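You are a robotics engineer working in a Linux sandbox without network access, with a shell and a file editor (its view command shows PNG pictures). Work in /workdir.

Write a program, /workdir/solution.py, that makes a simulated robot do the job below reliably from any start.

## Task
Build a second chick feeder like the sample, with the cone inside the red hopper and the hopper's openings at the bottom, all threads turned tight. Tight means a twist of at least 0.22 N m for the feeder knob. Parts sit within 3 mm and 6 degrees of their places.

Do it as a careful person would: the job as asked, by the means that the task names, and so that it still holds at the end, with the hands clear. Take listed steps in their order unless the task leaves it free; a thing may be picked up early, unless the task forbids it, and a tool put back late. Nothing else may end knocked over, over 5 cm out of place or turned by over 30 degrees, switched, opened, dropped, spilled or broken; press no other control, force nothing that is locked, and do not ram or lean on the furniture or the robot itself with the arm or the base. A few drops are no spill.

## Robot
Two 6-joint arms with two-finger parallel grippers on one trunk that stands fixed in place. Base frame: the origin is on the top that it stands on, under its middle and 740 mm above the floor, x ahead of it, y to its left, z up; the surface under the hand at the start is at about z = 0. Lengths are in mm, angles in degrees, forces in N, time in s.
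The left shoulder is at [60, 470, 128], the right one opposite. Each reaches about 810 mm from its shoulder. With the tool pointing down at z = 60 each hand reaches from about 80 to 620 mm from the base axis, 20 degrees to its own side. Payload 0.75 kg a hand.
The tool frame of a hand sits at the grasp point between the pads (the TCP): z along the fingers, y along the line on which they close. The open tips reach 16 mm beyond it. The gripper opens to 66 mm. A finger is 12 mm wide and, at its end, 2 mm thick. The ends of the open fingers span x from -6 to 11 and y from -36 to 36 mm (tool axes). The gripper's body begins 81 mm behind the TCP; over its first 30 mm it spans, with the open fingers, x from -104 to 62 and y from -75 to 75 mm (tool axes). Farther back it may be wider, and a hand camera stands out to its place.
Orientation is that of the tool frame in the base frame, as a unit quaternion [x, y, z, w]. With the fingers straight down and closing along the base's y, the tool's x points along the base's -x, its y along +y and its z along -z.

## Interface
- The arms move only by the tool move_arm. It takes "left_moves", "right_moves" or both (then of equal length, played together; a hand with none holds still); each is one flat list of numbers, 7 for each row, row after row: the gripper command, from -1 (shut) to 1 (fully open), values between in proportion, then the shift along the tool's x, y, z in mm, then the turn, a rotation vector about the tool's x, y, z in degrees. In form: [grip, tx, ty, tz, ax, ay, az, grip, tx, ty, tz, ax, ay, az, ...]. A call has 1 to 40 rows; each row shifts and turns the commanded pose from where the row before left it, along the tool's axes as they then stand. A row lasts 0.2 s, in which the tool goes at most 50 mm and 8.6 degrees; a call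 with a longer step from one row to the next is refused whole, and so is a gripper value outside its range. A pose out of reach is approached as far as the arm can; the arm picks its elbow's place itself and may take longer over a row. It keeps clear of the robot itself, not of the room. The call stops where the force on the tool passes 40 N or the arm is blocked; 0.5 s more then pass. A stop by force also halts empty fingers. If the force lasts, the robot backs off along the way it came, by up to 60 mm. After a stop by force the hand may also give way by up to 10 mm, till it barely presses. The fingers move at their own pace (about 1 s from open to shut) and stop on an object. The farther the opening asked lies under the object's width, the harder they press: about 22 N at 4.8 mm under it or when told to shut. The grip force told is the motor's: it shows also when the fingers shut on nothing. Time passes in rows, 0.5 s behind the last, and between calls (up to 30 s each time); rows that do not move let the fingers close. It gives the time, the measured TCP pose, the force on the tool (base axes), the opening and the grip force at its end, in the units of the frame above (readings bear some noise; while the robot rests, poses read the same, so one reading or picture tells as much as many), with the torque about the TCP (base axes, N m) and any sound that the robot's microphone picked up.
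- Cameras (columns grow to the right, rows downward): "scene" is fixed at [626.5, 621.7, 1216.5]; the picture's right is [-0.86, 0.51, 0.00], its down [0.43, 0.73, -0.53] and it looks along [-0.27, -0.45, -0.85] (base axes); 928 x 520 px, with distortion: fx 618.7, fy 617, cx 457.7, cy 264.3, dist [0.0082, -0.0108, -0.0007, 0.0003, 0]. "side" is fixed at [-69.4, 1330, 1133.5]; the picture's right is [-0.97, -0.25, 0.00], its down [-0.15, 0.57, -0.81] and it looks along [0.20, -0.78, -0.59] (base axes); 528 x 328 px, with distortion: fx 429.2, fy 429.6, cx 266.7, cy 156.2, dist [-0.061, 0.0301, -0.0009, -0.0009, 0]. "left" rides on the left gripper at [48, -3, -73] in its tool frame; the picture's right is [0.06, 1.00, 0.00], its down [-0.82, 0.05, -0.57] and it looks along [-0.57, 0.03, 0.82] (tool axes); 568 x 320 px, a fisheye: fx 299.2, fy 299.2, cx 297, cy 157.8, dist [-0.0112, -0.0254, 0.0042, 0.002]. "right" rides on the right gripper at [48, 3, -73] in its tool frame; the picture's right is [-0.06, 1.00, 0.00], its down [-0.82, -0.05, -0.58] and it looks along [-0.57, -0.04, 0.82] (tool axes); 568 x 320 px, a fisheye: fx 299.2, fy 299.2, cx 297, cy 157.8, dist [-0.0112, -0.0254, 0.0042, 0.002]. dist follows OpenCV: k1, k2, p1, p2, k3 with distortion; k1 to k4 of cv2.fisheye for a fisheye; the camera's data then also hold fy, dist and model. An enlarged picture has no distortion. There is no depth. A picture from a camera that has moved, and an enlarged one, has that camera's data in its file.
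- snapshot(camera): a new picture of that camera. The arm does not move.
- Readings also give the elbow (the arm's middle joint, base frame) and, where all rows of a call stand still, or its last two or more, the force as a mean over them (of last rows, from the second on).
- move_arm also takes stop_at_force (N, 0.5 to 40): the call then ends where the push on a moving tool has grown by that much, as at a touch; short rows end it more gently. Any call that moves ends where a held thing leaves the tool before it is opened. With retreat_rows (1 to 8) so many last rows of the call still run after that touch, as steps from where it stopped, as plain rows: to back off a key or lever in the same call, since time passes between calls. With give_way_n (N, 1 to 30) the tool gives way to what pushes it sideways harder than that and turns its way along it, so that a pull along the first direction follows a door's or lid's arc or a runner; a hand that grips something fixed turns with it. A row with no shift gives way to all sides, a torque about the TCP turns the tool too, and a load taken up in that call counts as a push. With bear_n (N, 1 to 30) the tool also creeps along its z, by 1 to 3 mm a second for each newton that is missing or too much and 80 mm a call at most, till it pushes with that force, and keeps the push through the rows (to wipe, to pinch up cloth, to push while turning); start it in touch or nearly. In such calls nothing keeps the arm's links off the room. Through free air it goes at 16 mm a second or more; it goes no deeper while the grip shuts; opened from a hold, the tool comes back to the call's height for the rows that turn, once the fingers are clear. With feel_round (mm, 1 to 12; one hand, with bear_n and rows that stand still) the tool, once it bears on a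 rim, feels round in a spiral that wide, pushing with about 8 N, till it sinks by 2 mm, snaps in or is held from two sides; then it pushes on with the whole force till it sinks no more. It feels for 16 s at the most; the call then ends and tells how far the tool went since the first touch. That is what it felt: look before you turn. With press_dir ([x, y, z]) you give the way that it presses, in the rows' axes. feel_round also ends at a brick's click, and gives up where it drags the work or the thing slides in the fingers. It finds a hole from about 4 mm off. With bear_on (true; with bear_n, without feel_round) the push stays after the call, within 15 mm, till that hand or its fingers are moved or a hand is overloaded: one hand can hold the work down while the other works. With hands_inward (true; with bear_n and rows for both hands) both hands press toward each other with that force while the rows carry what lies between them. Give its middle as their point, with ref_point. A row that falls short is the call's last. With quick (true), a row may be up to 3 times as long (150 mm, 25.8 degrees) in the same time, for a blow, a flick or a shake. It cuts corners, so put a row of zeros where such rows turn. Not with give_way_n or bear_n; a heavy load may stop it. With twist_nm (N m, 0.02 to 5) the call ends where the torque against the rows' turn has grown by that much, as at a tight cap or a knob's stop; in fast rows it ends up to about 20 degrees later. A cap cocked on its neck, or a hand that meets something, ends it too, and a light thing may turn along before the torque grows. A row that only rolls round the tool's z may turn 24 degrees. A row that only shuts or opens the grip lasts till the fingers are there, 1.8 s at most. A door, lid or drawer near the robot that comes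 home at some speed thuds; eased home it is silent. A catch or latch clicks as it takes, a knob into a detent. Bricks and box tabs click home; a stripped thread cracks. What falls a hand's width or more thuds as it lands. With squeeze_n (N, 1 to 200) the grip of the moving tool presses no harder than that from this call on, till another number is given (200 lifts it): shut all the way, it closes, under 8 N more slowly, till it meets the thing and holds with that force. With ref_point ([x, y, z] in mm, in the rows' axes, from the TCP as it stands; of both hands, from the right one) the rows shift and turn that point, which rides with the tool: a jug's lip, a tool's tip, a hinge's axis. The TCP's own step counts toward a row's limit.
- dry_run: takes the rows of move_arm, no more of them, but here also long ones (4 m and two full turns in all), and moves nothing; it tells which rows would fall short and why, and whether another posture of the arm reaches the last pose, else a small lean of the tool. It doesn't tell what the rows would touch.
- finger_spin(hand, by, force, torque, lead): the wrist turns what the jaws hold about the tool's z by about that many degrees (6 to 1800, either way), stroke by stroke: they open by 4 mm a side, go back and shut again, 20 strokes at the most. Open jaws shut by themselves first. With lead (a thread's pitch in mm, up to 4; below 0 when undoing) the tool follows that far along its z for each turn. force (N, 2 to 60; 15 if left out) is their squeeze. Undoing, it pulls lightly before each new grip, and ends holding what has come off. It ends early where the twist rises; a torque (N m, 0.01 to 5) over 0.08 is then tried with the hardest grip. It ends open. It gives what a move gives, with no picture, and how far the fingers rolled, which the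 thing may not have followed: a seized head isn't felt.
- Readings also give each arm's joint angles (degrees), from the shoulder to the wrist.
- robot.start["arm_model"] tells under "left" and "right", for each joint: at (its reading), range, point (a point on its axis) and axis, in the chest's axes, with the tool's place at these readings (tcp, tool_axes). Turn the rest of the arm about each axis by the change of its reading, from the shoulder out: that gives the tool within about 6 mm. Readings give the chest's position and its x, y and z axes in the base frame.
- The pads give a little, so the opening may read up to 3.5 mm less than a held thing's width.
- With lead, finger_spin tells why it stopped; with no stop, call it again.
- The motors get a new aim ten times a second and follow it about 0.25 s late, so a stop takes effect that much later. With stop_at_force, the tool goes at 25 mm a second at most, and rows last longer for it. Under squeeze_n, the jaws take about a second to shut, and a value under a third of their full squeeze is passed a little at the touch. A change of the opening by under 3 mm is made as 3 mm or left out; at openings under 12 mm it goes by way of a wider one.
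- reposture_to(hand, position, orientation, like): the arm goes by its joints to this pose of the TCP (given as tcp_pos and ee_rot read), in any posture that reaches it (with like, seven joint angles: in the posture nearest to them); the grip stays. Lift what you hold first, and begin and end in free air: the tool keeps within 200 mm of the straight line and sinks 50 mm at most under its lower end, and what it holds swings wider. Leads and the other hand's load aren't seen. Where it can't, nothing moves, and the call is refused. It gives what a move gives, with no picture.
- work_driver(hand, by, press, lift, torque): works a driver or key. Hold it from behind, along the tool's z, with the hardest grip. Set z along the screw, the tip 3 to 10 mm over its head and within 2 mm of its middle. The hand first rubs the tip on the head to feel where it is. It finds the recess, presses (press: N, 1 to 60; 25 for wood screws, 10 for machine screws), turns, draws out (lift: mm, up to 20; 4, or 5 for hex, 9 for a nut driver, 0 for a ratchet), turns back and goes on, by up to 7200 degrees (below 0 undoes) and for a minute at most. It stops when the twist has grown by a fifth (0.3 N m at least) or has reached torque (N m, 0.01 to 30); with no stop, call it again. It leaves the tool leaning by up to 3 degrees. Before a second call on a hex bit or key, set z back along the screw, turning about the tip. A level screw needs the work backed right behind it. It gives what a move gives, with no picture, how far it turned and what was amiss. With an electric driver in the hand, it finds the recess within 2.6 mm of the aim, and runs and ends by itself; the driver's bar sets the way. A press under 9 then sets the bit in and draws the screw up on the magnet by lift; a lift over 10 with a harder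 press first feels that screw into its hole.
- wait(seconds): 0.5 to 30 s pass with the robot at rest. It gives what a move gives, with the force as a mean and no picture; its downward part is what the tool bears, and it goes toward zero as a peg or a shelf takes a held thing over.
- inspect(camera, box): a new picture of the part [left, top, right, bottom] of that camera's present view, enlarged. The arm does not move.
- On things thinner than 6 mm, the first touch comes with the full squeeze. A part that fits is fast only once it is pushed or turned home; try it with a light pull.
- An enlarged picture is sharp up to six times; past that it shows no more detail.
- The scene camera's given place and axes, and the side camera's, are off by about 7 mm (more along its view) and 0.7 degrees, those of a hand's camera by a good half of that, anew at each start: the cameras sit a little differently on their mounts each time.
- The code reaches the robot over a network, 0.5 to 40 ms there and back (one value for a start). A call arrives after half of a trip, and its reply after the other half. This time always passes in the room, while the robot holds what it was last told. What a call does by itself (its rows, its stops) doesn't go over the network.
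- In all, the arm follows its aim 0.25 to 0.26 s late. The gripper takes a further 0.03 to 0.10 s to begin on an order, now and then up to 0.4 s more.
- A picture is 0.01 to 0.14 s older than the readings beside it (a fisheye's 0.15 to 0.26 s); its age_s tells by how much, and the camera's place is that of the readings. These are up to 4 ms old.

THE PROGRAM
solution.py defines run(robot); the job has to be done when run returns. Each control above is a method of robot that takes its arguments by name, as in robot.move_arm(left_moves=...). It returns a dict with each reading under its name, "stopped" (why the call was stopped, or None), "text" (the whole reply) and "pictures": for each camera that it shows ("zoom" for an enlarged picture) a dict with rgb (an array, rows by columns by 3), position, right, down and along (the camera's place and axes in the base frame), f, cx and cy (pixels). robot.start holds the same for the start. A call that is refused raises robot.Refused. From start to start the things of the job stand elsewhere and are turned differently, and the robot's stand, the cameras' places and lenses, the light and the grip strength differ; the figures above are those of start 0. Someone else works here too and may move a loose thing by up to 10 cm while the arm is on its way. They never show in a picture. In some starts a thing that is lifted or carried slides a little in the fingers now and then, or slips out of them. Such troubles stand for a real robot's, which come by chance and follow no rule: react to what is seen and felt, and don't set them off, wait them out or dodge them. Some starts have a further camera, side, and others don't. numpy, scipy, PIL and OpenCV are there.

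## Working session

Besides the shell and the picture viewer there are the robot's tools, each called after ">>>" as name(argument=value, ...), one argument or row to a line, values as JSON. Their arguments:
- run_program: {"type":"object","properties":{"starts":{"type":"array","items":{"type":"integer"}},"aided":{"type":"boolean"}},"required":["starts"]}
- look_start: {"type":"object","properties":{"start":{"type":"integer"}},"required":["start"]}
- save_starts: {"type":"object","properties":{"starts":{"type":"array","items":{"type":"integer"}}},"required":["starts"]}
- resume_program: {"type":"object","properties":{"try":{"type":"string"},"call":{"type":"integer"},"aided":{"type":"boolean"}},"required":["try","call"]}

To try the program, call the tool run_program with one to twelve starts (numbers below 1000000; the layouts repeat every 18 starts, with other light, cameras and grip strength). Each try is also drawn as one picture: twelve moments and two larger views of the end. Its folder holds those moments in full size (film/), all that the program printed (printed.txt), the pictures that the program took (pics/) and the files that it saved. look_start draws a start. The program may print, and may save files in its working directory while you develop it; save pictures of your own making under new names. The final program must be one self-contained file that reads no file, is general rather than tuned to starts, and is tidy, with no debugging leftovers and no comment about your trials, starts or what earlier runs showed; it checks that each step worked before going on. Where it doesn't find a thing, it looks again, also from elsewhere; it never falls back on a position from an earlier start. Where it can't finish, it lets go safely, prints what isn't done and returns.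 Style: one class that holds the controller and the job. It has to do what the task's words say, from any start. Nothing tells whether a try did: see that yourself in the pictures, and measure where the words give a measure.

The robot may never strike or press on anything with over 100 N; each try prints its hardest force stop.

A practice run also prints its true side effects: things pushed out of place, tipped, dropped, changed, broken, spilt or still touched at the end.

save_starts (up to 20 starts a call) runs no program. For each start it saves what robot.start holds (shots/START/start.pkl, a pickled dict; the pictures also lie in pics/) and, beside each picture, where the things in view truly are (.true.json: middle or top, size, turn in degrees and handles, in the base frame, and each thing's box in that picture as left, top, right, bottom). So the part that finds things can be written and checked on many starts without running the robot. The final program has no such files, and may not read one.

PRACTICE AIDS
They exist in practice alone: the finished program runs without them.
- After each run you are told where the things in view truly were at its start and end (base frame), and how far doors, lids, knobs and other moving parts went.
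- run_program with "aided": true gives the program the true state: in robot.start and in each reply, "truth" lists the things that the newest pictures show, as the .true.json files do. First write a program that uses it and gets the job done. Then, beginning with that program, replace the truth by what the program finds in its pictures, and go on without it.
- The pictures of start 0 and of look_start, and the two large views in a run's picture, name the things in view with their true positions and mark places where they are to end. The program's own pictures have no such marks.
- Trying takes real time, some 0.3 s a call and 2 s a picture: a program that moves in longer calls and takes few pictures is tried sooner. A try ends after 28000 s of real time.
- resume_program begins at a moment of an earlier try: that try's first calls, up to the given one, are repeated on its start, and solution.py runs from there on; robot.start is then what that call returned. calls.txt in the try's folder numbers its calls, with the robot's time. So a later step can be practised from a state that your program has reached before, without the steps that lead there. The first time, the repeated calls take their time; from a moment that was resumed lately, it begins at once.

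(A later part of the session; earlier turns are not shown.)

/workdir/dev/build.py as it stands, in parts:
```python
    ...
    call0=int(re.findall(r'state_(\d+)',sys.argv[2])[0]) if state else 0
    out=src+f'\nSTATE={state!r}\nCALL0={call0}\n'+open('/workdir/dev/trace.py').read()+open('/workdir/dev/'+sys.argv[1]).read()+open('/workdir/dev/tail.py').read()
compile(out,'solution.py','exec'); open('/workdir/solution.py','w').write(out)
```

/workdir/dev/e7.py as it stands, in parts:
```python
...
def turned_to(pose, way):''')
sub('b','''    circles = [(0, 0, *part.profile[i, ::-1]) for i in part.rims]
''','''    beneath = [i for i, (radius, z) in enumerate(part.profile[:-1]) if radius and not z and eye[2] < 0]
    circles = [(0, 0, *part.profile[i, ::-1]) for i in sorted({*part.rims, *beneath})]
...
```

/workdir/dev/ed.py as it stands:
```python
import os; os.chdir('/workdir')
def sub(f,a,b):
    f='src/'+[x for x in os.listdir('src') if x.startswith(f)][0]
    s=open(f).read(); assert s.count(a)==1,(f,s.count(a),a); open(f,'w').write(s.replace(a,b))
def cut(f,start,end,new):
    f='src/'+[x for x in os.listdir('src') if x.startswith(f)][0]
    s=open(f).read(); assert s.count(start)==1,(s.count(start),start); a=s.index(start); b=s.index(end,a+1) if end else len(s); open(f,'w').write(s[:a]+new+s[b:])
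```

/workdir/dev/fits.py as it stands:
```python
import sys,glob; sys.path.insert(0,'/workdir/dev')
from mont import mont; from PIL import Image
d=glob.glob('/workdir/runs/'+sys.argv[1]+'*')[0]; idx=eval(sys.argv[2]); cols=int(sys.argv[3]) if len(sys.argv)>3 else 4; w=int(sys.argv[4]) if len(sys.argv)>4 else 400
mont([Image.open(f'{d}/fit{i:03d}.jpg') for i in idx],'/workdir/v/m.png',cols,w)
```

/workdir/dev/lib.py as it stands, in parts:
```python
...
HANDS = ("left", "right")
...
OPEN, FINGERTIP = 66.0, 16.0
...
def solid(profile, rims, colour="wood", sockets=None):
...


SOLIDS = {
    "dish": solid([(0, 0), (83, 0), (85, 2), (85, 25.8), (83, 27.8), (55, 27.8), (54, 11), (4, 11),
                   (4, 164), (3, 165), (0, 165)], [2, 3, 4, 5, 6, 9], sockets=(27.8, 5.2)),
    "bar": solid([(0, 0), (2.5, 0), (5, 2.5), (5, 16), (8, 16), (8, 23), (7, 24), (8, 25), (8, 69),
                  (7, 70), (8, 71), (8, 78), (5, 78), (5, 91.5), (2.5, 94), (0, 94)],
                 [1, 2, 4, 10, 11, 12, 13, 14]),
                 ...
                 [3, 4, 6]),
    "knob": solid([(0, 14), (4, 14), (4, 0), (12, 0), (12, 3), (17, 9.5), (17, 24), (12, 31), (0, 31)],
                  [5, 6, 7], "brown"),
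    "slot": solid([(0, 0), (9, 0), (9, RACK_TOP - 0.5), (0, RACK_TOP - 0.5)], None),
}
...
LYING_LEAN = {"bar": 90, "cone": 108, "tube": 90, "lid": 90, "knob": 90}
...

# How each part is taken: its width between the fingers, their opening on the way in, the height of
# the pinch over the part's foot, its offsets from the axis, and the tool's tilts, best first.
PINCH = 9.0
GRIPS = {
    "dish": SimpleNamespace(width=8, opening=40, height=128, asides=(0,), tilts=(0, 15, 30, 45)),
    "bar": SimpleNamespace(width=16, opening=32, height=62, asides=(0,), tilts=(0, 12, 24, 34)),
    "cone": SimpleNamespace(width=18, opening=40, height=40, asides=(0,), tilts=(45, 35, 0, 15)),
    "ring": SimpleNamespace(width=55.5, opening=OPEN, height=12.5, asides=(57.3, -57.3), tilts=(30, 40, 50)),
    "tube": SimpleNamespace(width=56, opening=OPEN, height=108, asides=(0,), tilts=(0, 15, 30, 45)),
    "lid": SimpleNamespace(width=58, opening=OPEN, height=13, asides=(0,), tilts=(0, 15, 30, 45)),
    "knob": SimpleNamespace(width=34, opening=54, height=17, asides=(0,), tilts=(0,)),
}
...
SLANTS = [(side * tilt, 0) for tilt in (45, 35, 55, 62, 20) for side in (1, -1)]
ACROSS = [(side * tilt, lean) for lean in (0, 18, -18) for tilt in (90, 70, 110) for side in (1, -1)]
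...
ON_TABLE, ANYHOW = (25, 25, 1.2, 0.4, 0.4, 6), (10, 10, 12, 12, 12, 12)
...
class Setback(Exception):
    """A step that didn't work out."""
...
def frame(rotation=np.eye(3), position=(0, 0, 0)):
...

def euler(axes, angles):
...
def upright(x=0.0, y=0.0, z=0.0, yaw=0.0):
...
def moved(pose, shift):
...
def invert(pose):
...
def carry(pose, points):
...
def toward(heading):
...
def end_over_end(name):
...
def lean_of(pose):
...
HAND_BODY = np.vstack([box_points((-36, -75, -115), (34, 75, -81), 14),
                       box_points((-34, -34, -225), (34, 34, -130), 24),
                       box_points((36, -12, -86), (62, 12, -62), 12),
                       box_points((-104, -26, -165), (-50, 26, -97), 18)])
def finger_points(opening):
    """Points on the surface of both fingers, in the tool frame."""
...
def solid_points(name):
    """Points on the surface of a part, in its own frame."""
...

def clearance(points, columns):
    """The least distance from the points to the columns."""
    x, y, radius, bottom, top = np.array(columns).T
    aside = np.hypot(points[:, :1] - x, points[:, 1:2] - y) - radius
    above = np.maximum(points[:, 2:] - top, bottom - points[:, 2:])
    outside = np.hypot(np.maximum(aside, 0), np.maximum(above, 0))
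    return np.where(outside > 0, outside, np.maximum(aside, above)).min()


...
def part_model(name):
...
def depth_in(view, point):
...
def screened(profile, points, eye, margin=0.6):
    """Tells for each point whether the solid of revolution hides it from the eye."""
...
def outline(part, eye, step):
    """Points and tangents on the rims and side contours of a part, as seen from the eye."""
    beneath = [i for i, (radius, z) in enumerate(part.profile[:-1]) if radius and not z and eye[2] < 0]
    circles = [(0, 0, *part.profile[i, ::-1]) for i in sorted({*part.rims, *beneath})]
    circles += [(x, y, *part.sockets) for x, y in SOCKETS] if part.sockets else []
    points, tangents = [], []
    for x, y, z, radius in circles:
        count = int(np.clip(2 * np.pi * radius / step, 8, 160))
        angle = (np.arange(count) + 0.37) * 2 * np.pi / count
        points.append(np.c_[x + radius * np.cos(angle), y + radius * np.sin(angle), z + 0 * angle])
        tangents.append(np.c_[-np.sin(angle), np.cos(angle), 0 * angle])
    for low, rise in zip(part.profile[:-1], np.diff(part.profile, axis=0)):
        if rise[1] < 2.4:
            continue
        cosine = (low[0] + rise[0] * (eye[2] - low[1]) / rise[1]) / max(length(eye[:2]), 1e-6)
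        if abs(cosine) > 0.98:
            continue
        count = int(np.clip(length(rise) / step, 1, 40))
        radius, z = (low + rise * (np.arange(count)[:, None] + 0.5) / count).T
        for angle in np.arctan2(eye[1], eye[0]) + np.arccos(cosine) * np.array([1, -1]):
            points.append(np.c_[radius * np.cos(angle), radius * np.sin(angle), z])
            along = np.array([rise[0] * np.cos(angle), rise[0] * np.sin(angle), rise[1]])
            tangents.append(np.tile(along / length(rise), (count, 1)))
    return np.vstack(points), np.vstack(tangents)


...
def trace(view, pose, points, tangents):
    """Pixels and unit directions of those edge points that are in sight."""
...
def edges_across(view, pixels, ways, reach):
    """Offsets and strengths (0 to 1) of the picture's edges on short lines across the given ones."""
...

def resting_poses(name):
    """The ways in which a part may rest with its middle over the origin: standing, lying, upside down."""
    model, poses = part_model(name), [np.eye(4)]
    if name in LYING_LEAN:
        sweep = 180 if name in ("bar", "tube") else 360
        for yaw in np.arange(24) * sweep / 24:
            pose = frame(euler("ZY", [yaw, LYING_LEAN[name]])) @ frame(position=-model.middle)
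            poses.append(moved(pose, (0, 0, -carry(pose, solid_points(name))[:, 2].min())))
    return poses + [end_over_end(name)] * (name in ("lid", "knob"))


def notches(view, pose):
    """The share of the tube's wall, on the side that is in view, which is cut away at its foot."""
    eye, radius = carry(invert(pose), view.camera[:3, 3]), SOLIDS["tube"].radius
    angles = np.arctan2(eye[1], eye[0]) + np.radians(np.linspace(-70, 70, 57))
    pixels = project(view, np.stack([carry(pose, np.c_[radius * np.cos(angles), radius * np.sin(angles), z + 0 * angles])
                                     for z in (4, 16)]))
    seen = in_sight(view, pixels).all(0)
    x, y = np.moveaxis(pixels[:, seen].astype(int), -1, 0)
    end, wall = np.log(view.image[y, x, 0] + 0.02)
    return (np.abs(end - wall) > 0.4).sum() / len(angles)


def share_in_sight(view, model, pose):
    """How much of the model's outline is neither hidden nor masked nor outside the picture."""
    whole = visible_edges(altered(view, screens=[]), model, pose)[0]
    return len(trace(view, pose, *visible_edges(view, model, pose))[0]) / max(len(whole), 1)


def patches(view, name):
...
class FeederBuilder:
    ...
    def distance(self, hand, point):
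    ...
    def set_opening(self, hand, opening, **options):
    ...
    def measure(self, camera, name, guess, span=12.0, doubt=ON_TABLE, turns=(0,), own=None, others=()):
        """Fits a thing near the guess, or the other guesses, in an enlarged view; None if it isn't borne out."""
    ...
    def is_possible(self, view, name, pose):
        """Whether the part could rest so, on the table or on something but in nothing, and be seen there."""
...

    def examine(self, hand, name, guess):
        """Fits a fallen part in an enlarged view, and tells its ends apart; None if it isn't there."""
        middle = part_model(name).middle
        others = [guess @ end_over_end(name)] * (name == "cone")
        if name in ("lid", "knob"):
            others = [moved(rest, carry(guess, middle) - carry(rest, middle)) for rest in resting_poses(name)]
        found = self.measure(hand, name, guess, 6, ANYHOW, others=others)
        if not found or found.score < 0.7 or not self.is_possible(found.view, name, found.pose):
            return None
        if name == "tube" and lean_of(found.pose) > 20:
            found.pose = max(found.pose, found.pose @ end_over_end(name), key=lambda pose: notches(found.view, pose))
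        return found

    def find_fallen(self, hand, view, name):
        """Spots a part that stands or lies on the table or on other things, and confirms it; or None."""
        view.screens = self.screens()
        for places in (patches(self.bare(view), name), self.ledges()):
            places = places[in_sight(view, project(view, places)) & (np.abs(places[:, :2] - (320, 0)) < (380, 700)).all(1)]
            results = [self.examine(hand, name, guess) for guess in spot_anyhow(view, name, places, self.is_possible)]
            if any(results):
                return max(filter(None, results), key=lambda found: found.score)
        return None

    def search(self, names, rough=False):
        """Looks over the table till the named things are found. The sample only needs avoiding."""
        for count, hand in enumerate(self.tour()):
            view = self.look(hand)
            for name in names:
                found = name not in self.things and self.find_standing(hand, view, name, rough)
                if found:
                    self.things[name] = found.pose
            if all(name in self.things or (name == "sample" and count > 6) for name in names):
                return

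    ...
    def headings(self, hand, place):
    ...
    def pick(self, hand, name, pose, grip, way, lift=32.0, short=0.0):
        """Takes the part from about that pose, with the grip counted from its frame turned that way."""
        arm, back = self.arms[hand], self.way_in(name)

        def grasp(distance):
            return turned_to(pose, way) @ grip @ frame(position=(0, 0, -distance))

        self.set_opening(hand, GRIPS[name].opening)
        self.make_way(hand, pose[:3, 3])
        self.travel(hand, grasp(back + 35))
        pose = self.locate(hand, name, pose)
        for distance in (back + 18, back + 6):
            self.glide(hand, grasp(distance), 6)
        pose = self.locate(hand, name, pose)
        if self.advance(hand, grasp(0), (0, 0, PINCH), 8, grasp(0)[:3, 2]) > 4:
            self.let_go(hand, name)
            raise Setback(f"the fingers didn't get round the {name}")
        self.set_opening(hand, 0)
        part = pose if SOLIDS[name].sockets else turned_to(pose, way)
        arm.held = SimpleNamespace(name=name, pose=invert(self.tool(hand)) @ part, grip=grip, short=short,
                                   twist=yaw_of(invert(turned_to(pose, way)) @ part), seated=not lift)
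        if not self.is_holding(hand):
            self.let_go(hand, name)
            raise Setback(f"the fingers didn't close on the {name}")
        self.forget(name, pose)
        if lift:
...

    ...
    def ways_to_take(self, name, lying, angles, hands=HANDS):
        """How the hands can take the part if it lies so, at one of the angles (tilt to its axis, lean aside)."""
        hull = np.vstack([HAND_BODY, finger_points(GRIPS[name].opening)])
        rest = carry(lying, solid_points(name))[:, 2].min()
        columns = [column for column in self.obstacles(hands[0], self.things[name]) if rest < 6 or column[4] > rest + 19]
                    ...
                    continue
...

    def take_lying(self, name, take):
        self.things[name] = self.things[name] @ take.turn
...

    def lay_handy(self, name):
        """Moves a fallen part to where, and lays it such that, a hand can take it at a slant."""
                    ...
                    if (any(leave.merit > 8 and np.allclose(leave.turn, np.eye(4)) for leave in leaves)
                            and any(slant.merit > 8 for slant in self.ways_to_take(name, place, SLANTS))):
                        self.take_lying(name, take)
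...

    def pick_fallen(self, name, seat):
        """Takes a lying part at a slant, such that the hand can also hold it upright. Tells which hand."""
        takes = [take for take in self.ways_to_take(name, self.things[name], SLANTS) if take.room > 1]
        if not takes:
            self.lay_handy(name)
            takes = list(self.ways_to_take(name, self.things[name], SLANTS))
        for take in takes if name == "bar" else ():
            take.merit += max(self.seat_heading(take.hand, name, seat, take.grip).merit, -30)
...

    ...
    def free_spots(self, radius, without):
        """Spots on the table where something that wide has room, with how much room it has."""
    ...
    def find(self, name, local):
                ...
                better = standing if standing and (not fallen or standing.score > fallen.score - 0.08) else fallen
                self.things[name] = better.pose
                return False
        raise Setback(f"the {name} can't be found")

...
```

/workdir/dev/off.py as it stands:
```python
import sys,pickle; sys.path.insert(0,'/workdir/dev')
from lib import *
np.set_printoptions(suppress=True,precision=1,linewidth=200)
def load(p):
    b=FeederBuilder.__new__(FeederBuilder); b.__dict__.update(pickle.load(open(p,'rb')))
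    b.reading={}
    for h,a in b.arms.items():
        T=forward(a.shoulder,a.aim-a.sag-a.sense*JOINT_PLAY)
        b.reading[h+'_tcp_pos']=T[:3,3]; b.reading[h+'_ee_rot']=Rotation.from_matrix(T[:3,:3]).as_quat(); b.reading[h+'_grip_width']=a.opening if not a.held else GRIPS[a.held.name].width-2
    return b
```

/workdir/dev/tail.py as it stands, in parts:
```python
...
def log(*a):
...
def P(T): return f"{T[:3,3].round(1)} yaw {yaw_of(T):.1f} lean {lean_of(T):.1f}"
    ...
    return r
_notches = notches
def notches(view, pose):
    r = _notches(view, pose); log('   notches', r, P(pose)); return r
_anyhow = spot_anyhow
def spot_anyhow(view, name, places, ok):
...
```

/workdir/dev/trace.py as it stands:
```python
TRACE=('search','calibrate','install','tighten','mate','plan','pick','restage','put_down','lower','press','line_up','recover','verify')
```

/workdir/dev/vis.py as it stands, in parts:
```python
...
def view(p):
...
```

```bash
cd /workdir && cat > dev/e8.py <<'EOF'
from ed import *
sub('a_','''    "knob": solid([(0, 14), (4, 14), (4, 0), (12, 0), (12, 3), (17, 9.5), (17, 24), (12, 31), (0, 31)],
                  [5, 6, 7], "brown"),
''','''    "knob": solid([(0, 0), (12, 0), (17, 7), (17, 22), (12, 29), (0, 29)], [1, 2, 3, 4], "brown"),
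''')
sub('a_','opening=54, height=17,','opening=54, height=15,')
sub('a_','''
# How each part is taken''','''
# Circles that tell the foot of a part from its top: their radius and height, how far from there
# their edge may show, and the strength of edge that speaks neither for nor against them.
FOOT_MARKS = {"knob": (4.3, 0, 1, 0.45), "lid": (23.5, 0, 1, 0.5), "tube": (27, 17.5, 2, 0.15)}

# How each part is taken''')
sub('b_','''    beneath = [i for i, (radius, z) in enumerate(part.profile[:-1]) if radius and not z and eye[2] < 0]
    circles = [(0, 0, *part.profile[i, ::-1]) for i in sorted({*part.rims, *beneath})]
''','''    circles = [(0, 0, *part.profile[i, ::-1]) for i in part.rims]
''')
cut('b_','def resting_poses','def share_in_sight','''def resting_poses(name):
    """The ways in which a part may rest with its middle over the origin: standing first, then lying."""
    model, poses = part_model(name), [np.eye(4)]
    for yaw in np.arange(24) * (15 if name == "cone" else 7.5) if name in LYING_LEAN else ():
        pose = frame(euler("ZY", [yaw, LYING_LEAN[name]])) @ frame(position=-model.middle)
        poses.append(moved(pose, (0, 0, -carry(pose, solid_points(name))[:, 2].min())))
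    return poses


def foot_evidence(view, name, pose):
    """How much the view speaks for the part's foot being where the pose has it."""
    radius, height, slack, neutral = FOOT_MARKS[name]
    around = np.array([toward(angle) for angle in range(0, 360, 4)])
    points = radius * around + (0, 0, height)
    seen = ~screened(SOLIDS[name].profile, points, carry(invert(pose), view.camera[:3, 3]), 2.2)
    _, pixels, ways = trace(view, pose, points[seen], np.cross((0, 0, 1), around)[seen])
    if len(pixels) < 3:
        return 0.0
    strengths = edges_across(view, pixels, ways, int(slack * view.focal / depth_in(view, pose[:3, 3])) + 2)[2]
    return (len(pixels) / len(points))**2 * (strengths.max(1).mean() - neutral)


def is_reversed(view, name, pose):
    """Whether a part whose outline is alike at both ends has its foot at the pose's top."""
    return name in FOOT_MARKS and (foot_evidence(view, name, pose @ end_over_end(name))
                                   > foot_evidence(view, name, pose) + 0.004)


''')
cut('d_','    def examine','    def find_fallen','''    def examine(self, hand, name, guess):
        """Fits a fallen part in an enlarged view; None if it isn't there."""
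        middle = part_model(name).middle
        others = [guess @ end_over_end(name)] * (name == "cone")
        if name in ("lid", "knob"):
            others = [moved(rest, carry(guess, middle) - carry(rest, middle)) for rest in resting_poses(name)]
        found = self.measure(hand, name, guess, 6, ANYHOW, others=others)
        return found if found and found.score > 0.7 and self.is_possible(found.view, name, found.pose) else None

''')
sub('z_','''                self.things[name] = better.pose
''','''                reverse = is_reversed(better.view, name, better.pose)
                self.things[name] = better.pose @ end_over_end(name) if reverse else better.pose
''')
sub('e_','''        self.things[name] = found.pose
        return found.pose
''','''        if name in self.last_places and is_reversed(found.view, name, found.pose):
            self.things[name] = found.pose @ end_over_end(name)
            raise Setback(f"the {name} is the other way round")
        self.things[name] = found.pose
        return found.pose
''')
EOF
cd dev && python3 e8.py && cd .. && python3 - <<'EOF'
s=open('/workdir/dev/tail.py').read()
a=s.index('_notches = notches'); b=s.index('_anyhow = spot_anyhow')
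s=s[:a]+'''_rev = is_reversed
def is_reversed(view, name, pose):
    r = _rev(view, name, pose)
    if name in FOOT_MARKS: log('   reversed?', r, f'{foot_evidence(view, name, pose):.3f} {foot_evidence(view, name, pose @ end_over_end(name)):.3f}', P(pose))
    return r
'''+s[b:]
open('/workdir/dev/tail.py','w').write(s)
EOF
python3 dev/build.py x11.py; for r in 54 55 56; do ls runs/038_start$r/state_* | tr '\n' ' '; grep -n "TEST\|pick_fallen\|RESULT" runs/038_start$r/log.txt | cut -c1-150; done
```

```text
runs/038_start54/state_130.pkl runs/038_start54/state_214.pkl runs/038_start54/state_225.pkl runs/038_start54/state_235.pkl runs/038_start54/state_245.pkl runs/038_start54/state_299.pkl runs/038_start54/state_303.pkl runs/038_start54/state_381.pkl runs/038_start54/state_387.pkl runs/038_start54/state_448.pkl 53:=== TEST knob 68.81
93:RESULT True ([137.0, 262.0, 16.0], 'tilt', 0)
94:=== TEST lid 108.36
163:RESULT True ([137.0, -5.0, 12.0], 'tilt', 180)
164:=== TEST tube 75.94
182:[303 t560] pick_fallen tube [313.  36.  10.]
207:RESULT True ([401.0, 449.0, 63.0], 'tilt', 0)
208:=== TEST cone 89.72
226:[387 t691] pick_fallen cone [313.  36.  10.]
252:RESULT False ([438.0, 251.0, 47.0], 'tilt', 108)
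261:=== TEST knob 104.07
runs/038_start55/state_200.pkl runs/038_start55/state_204.pkl runs/038_start55/state_311.pkl runs/038_start55/state_314.pkl runs/038_start55/state_329.pkl runs/038_start55/state_343.pkl runs/038_start55/state_358.pkl runs/038_start55/state_378.pkl runs/038_start55/state_84.pkl runs/038_start55/state_96.pkl 33:=== TEST knob 86.14
58:[96 t192] pick_fallen knob [248. 115. 151.]
83:RESULT True ([148.0, 310.0, 16.0], 'tilt', 180)
84:=== TEST lid 111.81
97:=== TEST tube 77.9
115:[204 t384] pick_fallen tube [248. 115.  10.]
151:RESULT True ([439.0, 479.0, 63.0], 'tilt', 0)
152:=== TEST cone 68.84
167:[314 t574] pick_fallen cone [248. 115.  10.]
176:   RAISED pick_fallen the fingers didn't get round the cone
177:[329 t595] pick_fallen cone [248. 115.  10.]
186:   RAISED pick_fallen the fingers didn't get round the cone
187:[343 t616] pick_fallen cone [248. 115.  10.]
196:   RAISED pick_fallen the fingers didn't get round the cone
197:[358 t637] pick_fallen cone [248. 115.  10.]
206:   RAISED pick_fallen the fingers didn't get round the cone
207:RESULT False ([350.0, 148.0, 16.0], 'tilt', 108)
208:=== TEST knob 106.15
runs/038_start56/state_171.pkl runs/038_start56/state_178.pkl runs/038_start56/state_232.pkl runs/038_start56/state_243.pkl runs/038_start56/state_350.pkl runs/038_start56/state_354.pkl runs/038_start56/state_357.pkl runs/038_start56/state_360.pkl runs/038_start56/state_363.pkl runs/038_start56/state_388.pkl runs/038_start56/state_419.pkl runs/038_start56/state_86.pkl runs/038_start56/state_90.pkl 35:=== TEST knob 62.43
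51:[90 t163] pick_fallen knob [320.  39. 151.]
76:RESULT True ([440.0, 463.0, 16.0], 'tilt', 180)
77:=== TEST lid 104.83
118:RESULT True ([308.0, 476.0, 12.0], 'tilt', 180)
119:=== TEST tube 52.77
144:[243 t444] pick_fallen tube [320.  39.  11.]
180:RESULT True ([116.0, 239.0, 63.0], 'tilt', 0)
181:=== TEST cone 77.85
197:[354 t640] pick_fallen cone [320.  39.  11.]
200:   RAISED pick_fallen no hand can get at the fallen cone
207:[357 t644] pick_fallen cone [320.  39.  11.]
210:   RAISED pick_fallen no hand can get at the fallen cone
217:[360 t647] pick_fallen cone [320.  39.  11.]
220:   RAISED pick_fallen no hand can get at the fallen cone
227:[363 t649] pick_fallen cone [320.  39.  11.]
230:   RAISED pick_fallen no hand can get at the fallen cone
231:RESULT False ([544.0, 210.0, 16.0], 'tilt', 108)
232:=== TEST knob 101.23
261:RESULT True ([437.0, 245.0, 16.0], 'tilt', 180)
```

```bash
cd /workdir && sed -n 152,178p runs/038_start55/log.txt | cut -c1-200; sed -n 208,260p runs/038_start54/log.txt | cut -c1-200; cd dev; cat > c1.py <<'EOF'
from off import *
for run,n in ((55,314),(56,354),(54,387)):
    b=load(f'/workdir/runs/038_start{run}/state_{n}.pkl')
    T=b.things['cone']; print(run,'cone',T[:3,3],T[:3,2],{k:v[:2,3].round() for k,v in b.things.items()})
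    for op in (40,28,24):
        GRIPS['cone'].opening=op
        for nm,A in (('slant',SLANTS),('across',ACROSS)):
            t=sorted(b.ways_to_take('cone',T,A),key=lambda t:-t.room)
            print('  ',op,nm,[(x.hand[0],x.tilt,round(x.room,1),round(x.merit,1)) for x in t[:6]])
EOF
python3 c1.py
```

```text
=== TEST cone 68.84
[287 t522] pick left cone [430. 323.  -0.] [-6.  0. 46.] 
   fit64 cone 0.97 n184 [430.  325.3   1.3] yaw 163.0 lean 0.2 d [-0.5  2.3  1.6]
   fit65 cone 0.97 n184 [429.9 325.3   1.3] yaw 163.4 lean 0.2 d [-0.   0.1  0.1]
[293 t534] advance left [429. 319.  48.]  8 
    -> -1.1 tool [429.  319.9  46.9] F [ 2.2 -2.  -1. ] w 40.2
    -> None tool [430.8 319.2  78.8] F [ 2.  -0.3 -2. ] w 17.1 part [431.5 324.5  32.3] yaw 83.4 lean 0.3
   DROP cone [437.3 207.1  54.3] yaw 158.5 lean 68.6
TRUTH ([350.0, 148.0, 16.0], 'tilt', 108)
[311 t567] find cone [ 0.  0. 10.]
[313 t574] find_fallen left  cone
   anyhow66 cone 0s [351. 148.  13.]
   fit67 cone 0.79 n131 [357.4 130.   29.5] yaw -55.1 lean 117.1 d [0.5 2.6 5.9]
   -> find_fallen 0.79 [357.4 130.   29.5] yaw -55.1 lean 117.1
   -> find False
[314 t574] pick_fallen cone [248. 115.  10.]
[314 t574] lay_handy cone
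[314 t574] pick left cone [357. 130.  30.] [ 9.  0. 40.] 
   fit68 cone 0.97 n221 [358.6 127.4  24.8] yaw -51.2 lean 108.1 d [ 0.7 -1.2 -1.3]
   fit69 cone 0.94 n232 [358.5 127.4  24.5] yaw -46.7 lean 108.1 d [-0.1 -0.  -0.3]
[320 t584] advance left [350. 167.  20.]  8 
    -> 5.4 tool [350.8 169.6  24.9] F [-5.3  9.1 15.4] w 38.7
   RAISED pick the fingers didn't get round the cone
   RAISED lay_handy the fingers didn't get round the cone
   RAISED pick_fallen the fingers didn't get round the cone
[329 t595] pick_fallen cone [248. 115.  10.]
[329 t595] lay_handy cone
=== TEST cone 89.72
[359 t646] pick left cone [410. 186.  -2.] [-6.  0. 46.] 
   fit85 cone 0.98 n188 [407.9 188.6   0.2] yaw 151.0 lean 0.1 d [-2.3  2.2  2.3]
   fit86 cone 0.99 n184 [408.  189.1   0.3] yaw 151.0 lean 0.1 d [0.  0.5 0.1]
[365 t657] advance left [409. 195.  47.]  8 
    -> -0.0 tool [408.1 195.8  46.3] F [-3.1  1.5  1. ] w 40.0
    -> None tool [413.8 192.4  83.5] F [-0.1  0.4 -2.6] w 16.5 part [413.2 186.6  36.5] yaw -98.9 lean 0.8
   DROP cone [417.9 264.8  56.2] yaw -25.6 lean 89.5
TRUTH ([465.0, 335.0, 16.0], 'tilt', 109)
[381 t686] find cone [ 0.  0. 10.]
[383 t691] find_fallen left  cone
   anyhow87 cone 2s [468. 335.  15.] [324. 166.  30.] [436. 216.  16.]
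   fit88 cone 0.90 n257 [451.1 350.8  23.4] yaw 135.2 lean 109.1 d [0.5 0.4 0.9]
   fit89 cone 0.29 n75 [322.8 165.8  10.3] yaw -0.2 lean 6.4 d [-0.5  2.   4.5]
   fit90 cone 0.26 n166 [431.1 236.1   7.6] yaw 105.1 lean 69.1 d [ 1.2 -1.4 -0.4]
   -> find_fallen 0.9 [451.1 350.8  23.4] yaw 135.2 lean 109.1
   fit91 cone 0.18 n177 [461.7 341.2   0. ] yaw -175.2 lean 0.1 d [ 1.1 -1.6  0. ]
   -> find False
[387 t691] pick_fallen cone [313.  36.  10.]
[387 t691] lay_handy cone
[387 t691] pick left cone [451. 351.  23.] [ 9.  0. 40.] 
   fit92 cone 0.99 n221 [449.1 351.9  22.9] yaw 137.1 lean 108.7 d [-1.9  1.  -0.4]
   fit93 cone 1.00 n229 [448.8 352.   22.7] yaw 139.0 lean 108.6 d [-0.3  0.1 -0.1]
[393 t706] advance left [479. 325.  18.]  8 
    -> -1.0 tool [479.  325.2  17.6] F [ 3.4 -1.6  0.4] w 39.5
    -> None tool [477.8 321.6  50.6] F [ 1.2 -1.3 -1.6] w 15.7 part [450.3 352.5  55.6] yaw -41.9 lean 108.2
[403 t719] put_down left [446. 274.  23.]
   fit94 cone 0.97 n111 [-40.5   0.6   7.8] yaw -46.3 lean 89.8 d [ 0.1  4.9 -0.1]
[406 t729] advance left [435. 235.  18.] 
    -> -1.0 tool [435.6 234.8  17.6] F [-1.2 -0.5  8.8] w 15.7 part [446.2 274.4  22.4] yaw -104.7 lean 107.7
[414 t739] pick left cone [446. 274.  23.] [ 8.  0. 44.] 
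   fit95 cone 0.97 n221 [446.1 273.5  23.3] yaw -103.5 lean 108.5 d [ 0.1 -0.8 -0.4]
   fit96 cone 0.95 n227 [445.9 273.7  23.5] yaw -102.5 lean 108.6 d [-0.2  0.2  0.1]
[420 t749] advance left [434. 231.  17.]  8 
    -> 0.5 tool [434.8 230.6  17.5] F [ 3.1 -5.5 -0.4] w 39.8
    -> None tool [434.7 231.9  49.2] F [ 0.7 -0.9 -2.8] w 15.7 part [446.2 274.7  55.1] yaw -105.2 lean 108.5
[429 t761] put_aside left
   RAISED put_aside there is no place to put the cone
[429 t761] put_aside left
   RAISED put_aside there is no place to put the cone
[429 t761] put_aside left
   RAISED put_aside there is no place to put the cone
[429 t761] put_aside left
   RAISED put_aside there is no place to put the cone
RESULT False ([438.0, 251.0, 47.0], 'tilt', 108)
[430 t761] put_aside left
   RAISED put_aside there is no place to put the cone
[430 t761] put_aside left
   RAISED put_aside there is no place to put the cone
[430 t761] put_aside left
   RAISED put_aside there is no place to put the cone
[430 t761] put_aside left
   RAISED put_aside there is no place to put the cone
55 cone [357.4 130.   29.5] [-0.3  0.9 -0.5] {'dish': array([248., 115.]), 'rack': array([285., 351.]), 'sample': array([620., 241.]), 'ring': array([ 210., -242.]), 'knob': array([149., 312.]), 'lid': array([130.,  -5.]), 'tube': array([440., 480.]), 'cone': array([357., 130.])}
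   40 slant []
   40 across [('l', -90, np.float64(1.7), np.float64(0.5)), ('l', 90, np.float64(1.0), np.float64(0.0)), ('l', 110, np.float64(0.9), np.float64(-0.8)), ('l', -110, np.float64(0.4), np.float64(-1.4)), ('l', 90, np.float64(-3.1), np.float64(-3.1)), ('l', -90, np.float64(-3.6), np.float64(-3.7))]
   28 slant []
   28 across [('l', -90, np.float64(7.0), np.float64(5.8)), ('l', 110, np.float64(5.4), np.float64(3.8)), ('l', -110, np.float64(4.7), np.float64(2.9)), ('l', 90, np.float64(1.0), np.float64(0.0)), ('l', -90, np.float64(0.9), np.float64(0.7)), ('l', -110, np.float64(-0.2), np.float64(-1.0))]
   24 slant []
   24 across [('l', -90, np.float64(8.6), np.float64(7.5)), ('l', 110, np.float64(7.3), np.float64(5.6)), ('l', -110, np.float64(6.6), np.float64(4.7)), ('l', 110, np.float64(1.4), np.float64(0.8)), ('l', -110, np.float64(1.0), np.float64(0.2)), ('l', 90, np.float64(1.0), np.float64(0.0))]Traceback (most recent call last):
  File "/workdir/dev/c1.py", line 4, in <module>
    T=b.things['cone']; print(run,'cone',T[:3,3],T[:3,2],{k:v[:2,3].round() for k,v in b.things.items()})
      ~~~~~~~~^^^^^^^^
KeyError: 'cone'
```

```bash
cd /workdir && sed -n 188,206p runs/038_start56/log.txt | cut -c1-200; python3 dev/fits.py 038_start56 "$(grep -n -A3 'anyhow.* cone' runs/038_start56/log.txt | head -3 | grep -o 'anyhow[0-9]*\|fit[0-9]*' | grep -o '[0-9]*' | paste -sd, | sed 's/.*/[&]/')" 2 800
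```

```text
   DROP cone [444.6 298.7  60.5] yaw -79.4 lean 77.9
TRUTH ([544.0, 210.0, 16.0], 'tilt', 108)
[350 t636] find cone [ 0.  0. 10.]
[352 t640] find_fallen left  cone
   anyhow76 cone 1s [545. 215.  15.] [587. 244.  15.]
   fit77 cone 0.91 n263 [560.2 233.1  22.3] yaw 43.6 lean 108.3 d [0.8 0.5 0.2]
   fit78 cone 0.45 n229 [565.8 231.   14.8] yaw -152.8 lean 75.7 d [-5.4  4.2  5.6]
   -> find_fallen 0.91 [560.2 233.1  22.3] yaw 43.6 lean 108.3
   -> find False
[354 t640] pick_fallen cone [320.  39.  11.]
[354 t640] lay_handy cone
   RAISED lay_handy no hand can get at the fallen cone
   RAISED pick_fallen no hand can get at the fallen cone
[354 t640] find cone [ 0.  0. 10.]
[356 t644] find_fallen left  cone
   anyhow79 cone 0s [546. 217.  15.]
   fit80 cone 0.95 n274 [561.2 234.8  22.2] yaw 37.0 lean 108.3 d [ 0.9  0.1 -0.8]
   -> find_fallen 0.95 [561.2 234.8  22.2] yaw 37.0 lean 108.3
   -> find False
```

```bash
cd /workdir/dev; cat > c1.py <<'EOF'
from off import *
for run,n,T in ((56,354,frame(euler('ZY',[43.6,108.3]),(560.2,233.1,22.3))),(54,387,None)):
    b=load(f'/workdir/runs/038_start{run}/state_{n}.pkl')
    if T is not None: T=frame(euler('ZY',[43.6+180,108.3]),(560.2,233.1,22.3)); b.things['cone']=T
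    T=b.things['cone']; print(run,'cone',T[:3,3],T[:3,2],{k:v[:2,3].round() for k,v in b.things.items()})
    for op in (40,28):
        GRIPS['cone'].opening=op
        for nm,A in (('slant',SLANTS),('across',ACROSS)):
            t=sorted(b.ways_to_take('cone',T,A),key=lambda t:-t.room)
            print('  ',op,nm,[(x.hand[0],x.tilt,float(round(x.room,1)),float(round(x.merit,1))) for x in t[:6]])
    print([ (h,round(b.distance(h,T[:3,3]))) for h in HANDS], b.arms['left'].shoulder)
EOF
python3 c1.py
```

```text
56 cone [560.2 233.1  22.3] [-0.7 -0.7 -0.3] {'dish': array([320.,  39.]), 'rack': array([287., 252.]), 'sample': array([620., 142.]), 'ring': array([ 342., -354.]), 'knob': array([440., 470.]), 'lid': array([304., 480.]), 'tube': array([120., 242.]), 'cone': array([560., 233.])}
   40 slant []
   40 across [('l', -70, -2.3, -3.8), ('l', 70, -2.7, -4.1)]
   28 slant []
   28 across [('l', -70, 3.1, 1.6), ('l', 70, 2.6, 1.3), ('l', -90, -3.1, -4.2), ('l', 90, -3.5, -4.5)]
[('left', 554), ('right', 863)] [ 59.9 470.  127.9]
54 cone [451.1 350.8  23.4] [ 0.7 -0.6 -0.3] {'rack': array([289., 248.]), 'sample': array([624., 138.]), 'ring': array([ 196., -275.]), 'dish': array([313.,  36.]), 'knob': array([139., 262.]), 'lid': array([139.,  -5.]), 'tube': array([401., 450.]), 'cone': array([451., 351.])}
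   40 slant []
   40 across [('l', -90, 47.3, 11.8), ('l', 110, 46.6, 11.3), ('l', -90, 46.2, 13.8), ('l', 110, 44.4, 13.3), ('l', 110, 44.3, 12.3), ('l', 90, 20.6, 12.0)]
   28 slant []
   28 across [('l', -90, 47.3, 11.8), ('l', 110, 46.6, 11.3), ('l', -90, 46.2, 13.8), ('l', 110, 44.4, 13.3), ('l', 110, 44.3, 12.3), ('l', 90, 20.6, 12.0)]
[('left', 409), ('right', 909)] [ 60.2 470.  128. ]
```

```bash
cd /workdir/dev; cat > e9.py <<'EOF'
from ed import *
sub('a_','''def clearance(points''','''def opening_for(name, pose):
    """The fingers' opening on the way in; narrower for a fallen part, which may lie against something."""
    return min(GRIPS[name].width + 10, OPEN) if lean_of(pose) > 20 else GRIPS[name].opening


def clearance(points''')
sub('e_','''        self.set_opening(hand, GRIPS[name].opening)
        self.make_way''','''        self.set_opening(hand, opening_for(name, pose))
        self.make_way''')
sub('e_','''finger_points(GRIPS[name].opening)])
        rest''','''finger_points(opening_for(name, lying))])
        rest''')
sub('e_','''    def take_lying(''','''    def slants(self, name, lying):
        """The ways to take a lying part such that the hand can also hold it upright on the table."""
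        return [take for take in self.ways_to_take(name, lying, SLANTS)
                if take.room > 1 and carry(take.grip, HAND_BODY)[:, 2].min() > 5]

    def take_lying(''')
sub('e_','''any(slant.merit > 8 for slant in self.ways_to_take(name, place, SLANTS))''','''any(slant.merit > 8 for slant in self.slants(name, place))''')
sub('e_','''        takes = [take for take in self.ways_to_take(name, self.things[name], SLANTS) if take.room > 1]
        if not takes:
            self.lay_handy(name)
            takes = list(self.ways_to_take(name, self.things[name], SLANTS))
''','''        if not self.slants(name, self.things[name]):
            self.lay_handy(name)
        takes = self.slants(name, self.things[name])
''')
EOF
python3 e9.py; python3 build.py x11.py; cat > c2.py <<'EOF'
from off import *
import time
b=load('/workdir/runs/038_start56/state_354.pkl')
T=frame(euler('ZY',[43.6+180,108.3]),(560.2,233.1,22.3)); b.things['cone']=T
name='cone'
spots, room = b.free_spots(SOLIDS[name].height / 2 + 20, T)
takes=sorted(b.ways_to_take(name,T,ACROSS),key=lambda t:-t.merit)
for take in takes[:3]:
    costs = [abs(b.distance(take.hand, spot) - 440) + 2 * max(0, 70 - gap) for spot, gap in zip(spots, room)]
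    print(take.hand,take.tilt,take.room)
    for index in np.argsort(costs)[:60:10]:
        out=[]
        for yaw in b.headings(take.hand, spots[index])[::2]:
            place = upright(*spots[index], 0, yaw) @ resting_poses(name)[1]
            l=[x.merit for x in b.ways_to_take(name, place, [(take.tilt, 0)], (take.hand,))]
            s=[(x.merit,x.tilt,x.hand[0]) for x in b.slants(name,place)]
            out.append((round(max(l)) if l else '-', '%d/%d%s'%max(s) if s else '-'))
        print(spots[index].round(),room[index].round(),out)
EOF
time python3 c2.py
```

```text
left -70 3.1199094589699996
[440. 252.] 51.0 [('-', '-'), ('-', '-'), (-3, '-'), (14, '-'), ('-', '-'), ('-', '-'), ('-', '-'), ('-', '-'), (14, '12/62l'), (14, '12/62l'), (14, '12/62l'), ('-', '-')]
[440. 213.] 53.0 [('-', '-'), ('-', '-'), (1, '-'), (14, '-'), ('-', '-'), ('-', '-'), ('-', '-'), ('-', '-'), (8, '6/62l'), (14, '12/62l'), (14, '12/62l'), ('-', '-')]
[440. 302.] 51.0 [('-', '-'), (-2, '-'), (-1, '-'), (14, '12/62l'), (0, '-'), ('-', '-'), ('-', '-'), (14, '-'), (14, '12/62l'), (14, '-'), (14, '12/62l'), ('-', '-')]
[130.  74.] 55.0 [('-', '-'), (12, '-'), ('-', '-'), ('-', '-'), ('-', '-'), ('-', '-'), ('-', '12/62r'), (11, '-'), (1, '-'), (14, '-'), (1, '-'), ('-', '-')]
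[430. 262.] 42.0 [('-', '-'), ('-', '-'), ('-', '-'), (8, '-'), ('-', '-'), ('-', '-'), ('-', '-'), (6, '-'), (14, '12/62l'), (14, '5/62l'), (10, '8/62l'), ('-', '-')]
[430. 282.] 44.0 [('-', '-'), ('-', '-'), (-4, '-'), (12, '1/62l'), (-2, '-'), ('-', '-'), ('-', '-'), (14, '-'), (14, '12/62l'), (14, '-'), (12, '10/62l'), ('-', '-')]
left 70 2.592171962808891
[440. 252.] 51.0 [('-', '-'), ('-', '-'), (-4, '-'), (3, '-'), ('-', '-'), ('-', '-'), ('-', '-'), ('-', '-'), (14, '12/62l'), (14, '12/62l'), (14, '12/62l'), ('-', '-')]
[440. 213.] 53.0 [('-', '-'), ('-', '-'), (0, '-'), (3, '-'), ('-', '-'), ('-', '-'), ('-', '-'), ('-', '-'), (8, '6/62l'), (14, '12/62l'), (14, '12/62l'), ('-', '-')]
[440. 302.] 51.0 [('-', '-'), ('-', '-'), (-1, '-'), (14, '12/62l'), (-4, '-'), ('-', '-'), ('-', '-'), (14, '-'), (14, '12/62l'), (2, '-'), (14, '12/62l'), ('-', '-')]
[130.  74.] 55.0 [('-', '-'), (12, '-'), ('-', '-'), ('-', '-'), ('-', '-'), ('-', '-'), ('-', '12/62r'), (3, '-'), (3, '-'), (1, '-'), (0, '-'), ('-', '-')]
[430. 262.] 42.0 [('-', '-'), ('-', '-'), ('-', '-'), (3, '-'), ('-', '-'), ('-', '-'), ('-', '-'), (5, '-'), (14, '12/62l'), (14, '5/62l'), (10, '8/62l'), ('-', '-')]
[430. 282.] 44.0 [('-', '-'), ('-', '-'), (-4, '-'), (11, '1/62l'), (-4, '-'), ('-', '-'), ('-', '-'), (14, '-'), (14, '12/62l'), (7, '-'), (12, '10/62l'), ('-', '-')]
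left -90 -3.0663750454782672
[440. 252.] 51.0 [(13, '-'), (14, '-'), (14, '-'), (14, '-'), (12, '-'), ('-', '-'), (14, '-'), (12, '-'), (14, '12/62l'), (14, '12/62l'), (14, '12/62l'), (14, '-')]
[440. 213.] 53.0 [(14, '-'), (14, '-'), (13, '-'), (14, '-'), (3, '-'), ('-', '-'), ('-', '-'), (-2, '-'), (9, '6/62l'), (14, '12/62l'), (14, '12/62l'), (12, '-')]
[440. 302.] 51.0 [(13, '-'), (14, '-'), (14, '-'), (14, '12/62l'), (14, '-'), ('-', '-'), (14, '-'), (14, '-'), (14, '12/62l'), (14, '-'), (14, '12/62l'), (14, '-')]
[130.  74.] 55.0 [(14, '-'), (14, '-'), (-3, '-'), ('-', '-'), (6, '-'), ('-', '-'), (14, '12/62r'), (14, '-'), (14, '-'), (14, '-'), (14, '-'), (14, '-')]
[430. 262.] 42.0 [(3, '-'), (7, '-'), (12, '-'), (14, '-'), (14, '-'), ('-', '-'), (14, '-'), (14, '-'), (14, '12/62l'), (14, '5/62l'), (14, '8/62l'), (10, '-')]
[430. 282.] 44.0 [(10, '-'), (12, '-'), (2, '-'), (14, '1/62l'), (14, '-'), ('-', '-'), (14, '-'), (14, '-'), (14, '12/62l'), (14, '-'), (14, '10/62l'), (2, '-')]
real	0m5.228s
user	0m5.018s
sys	0m0.079s
```

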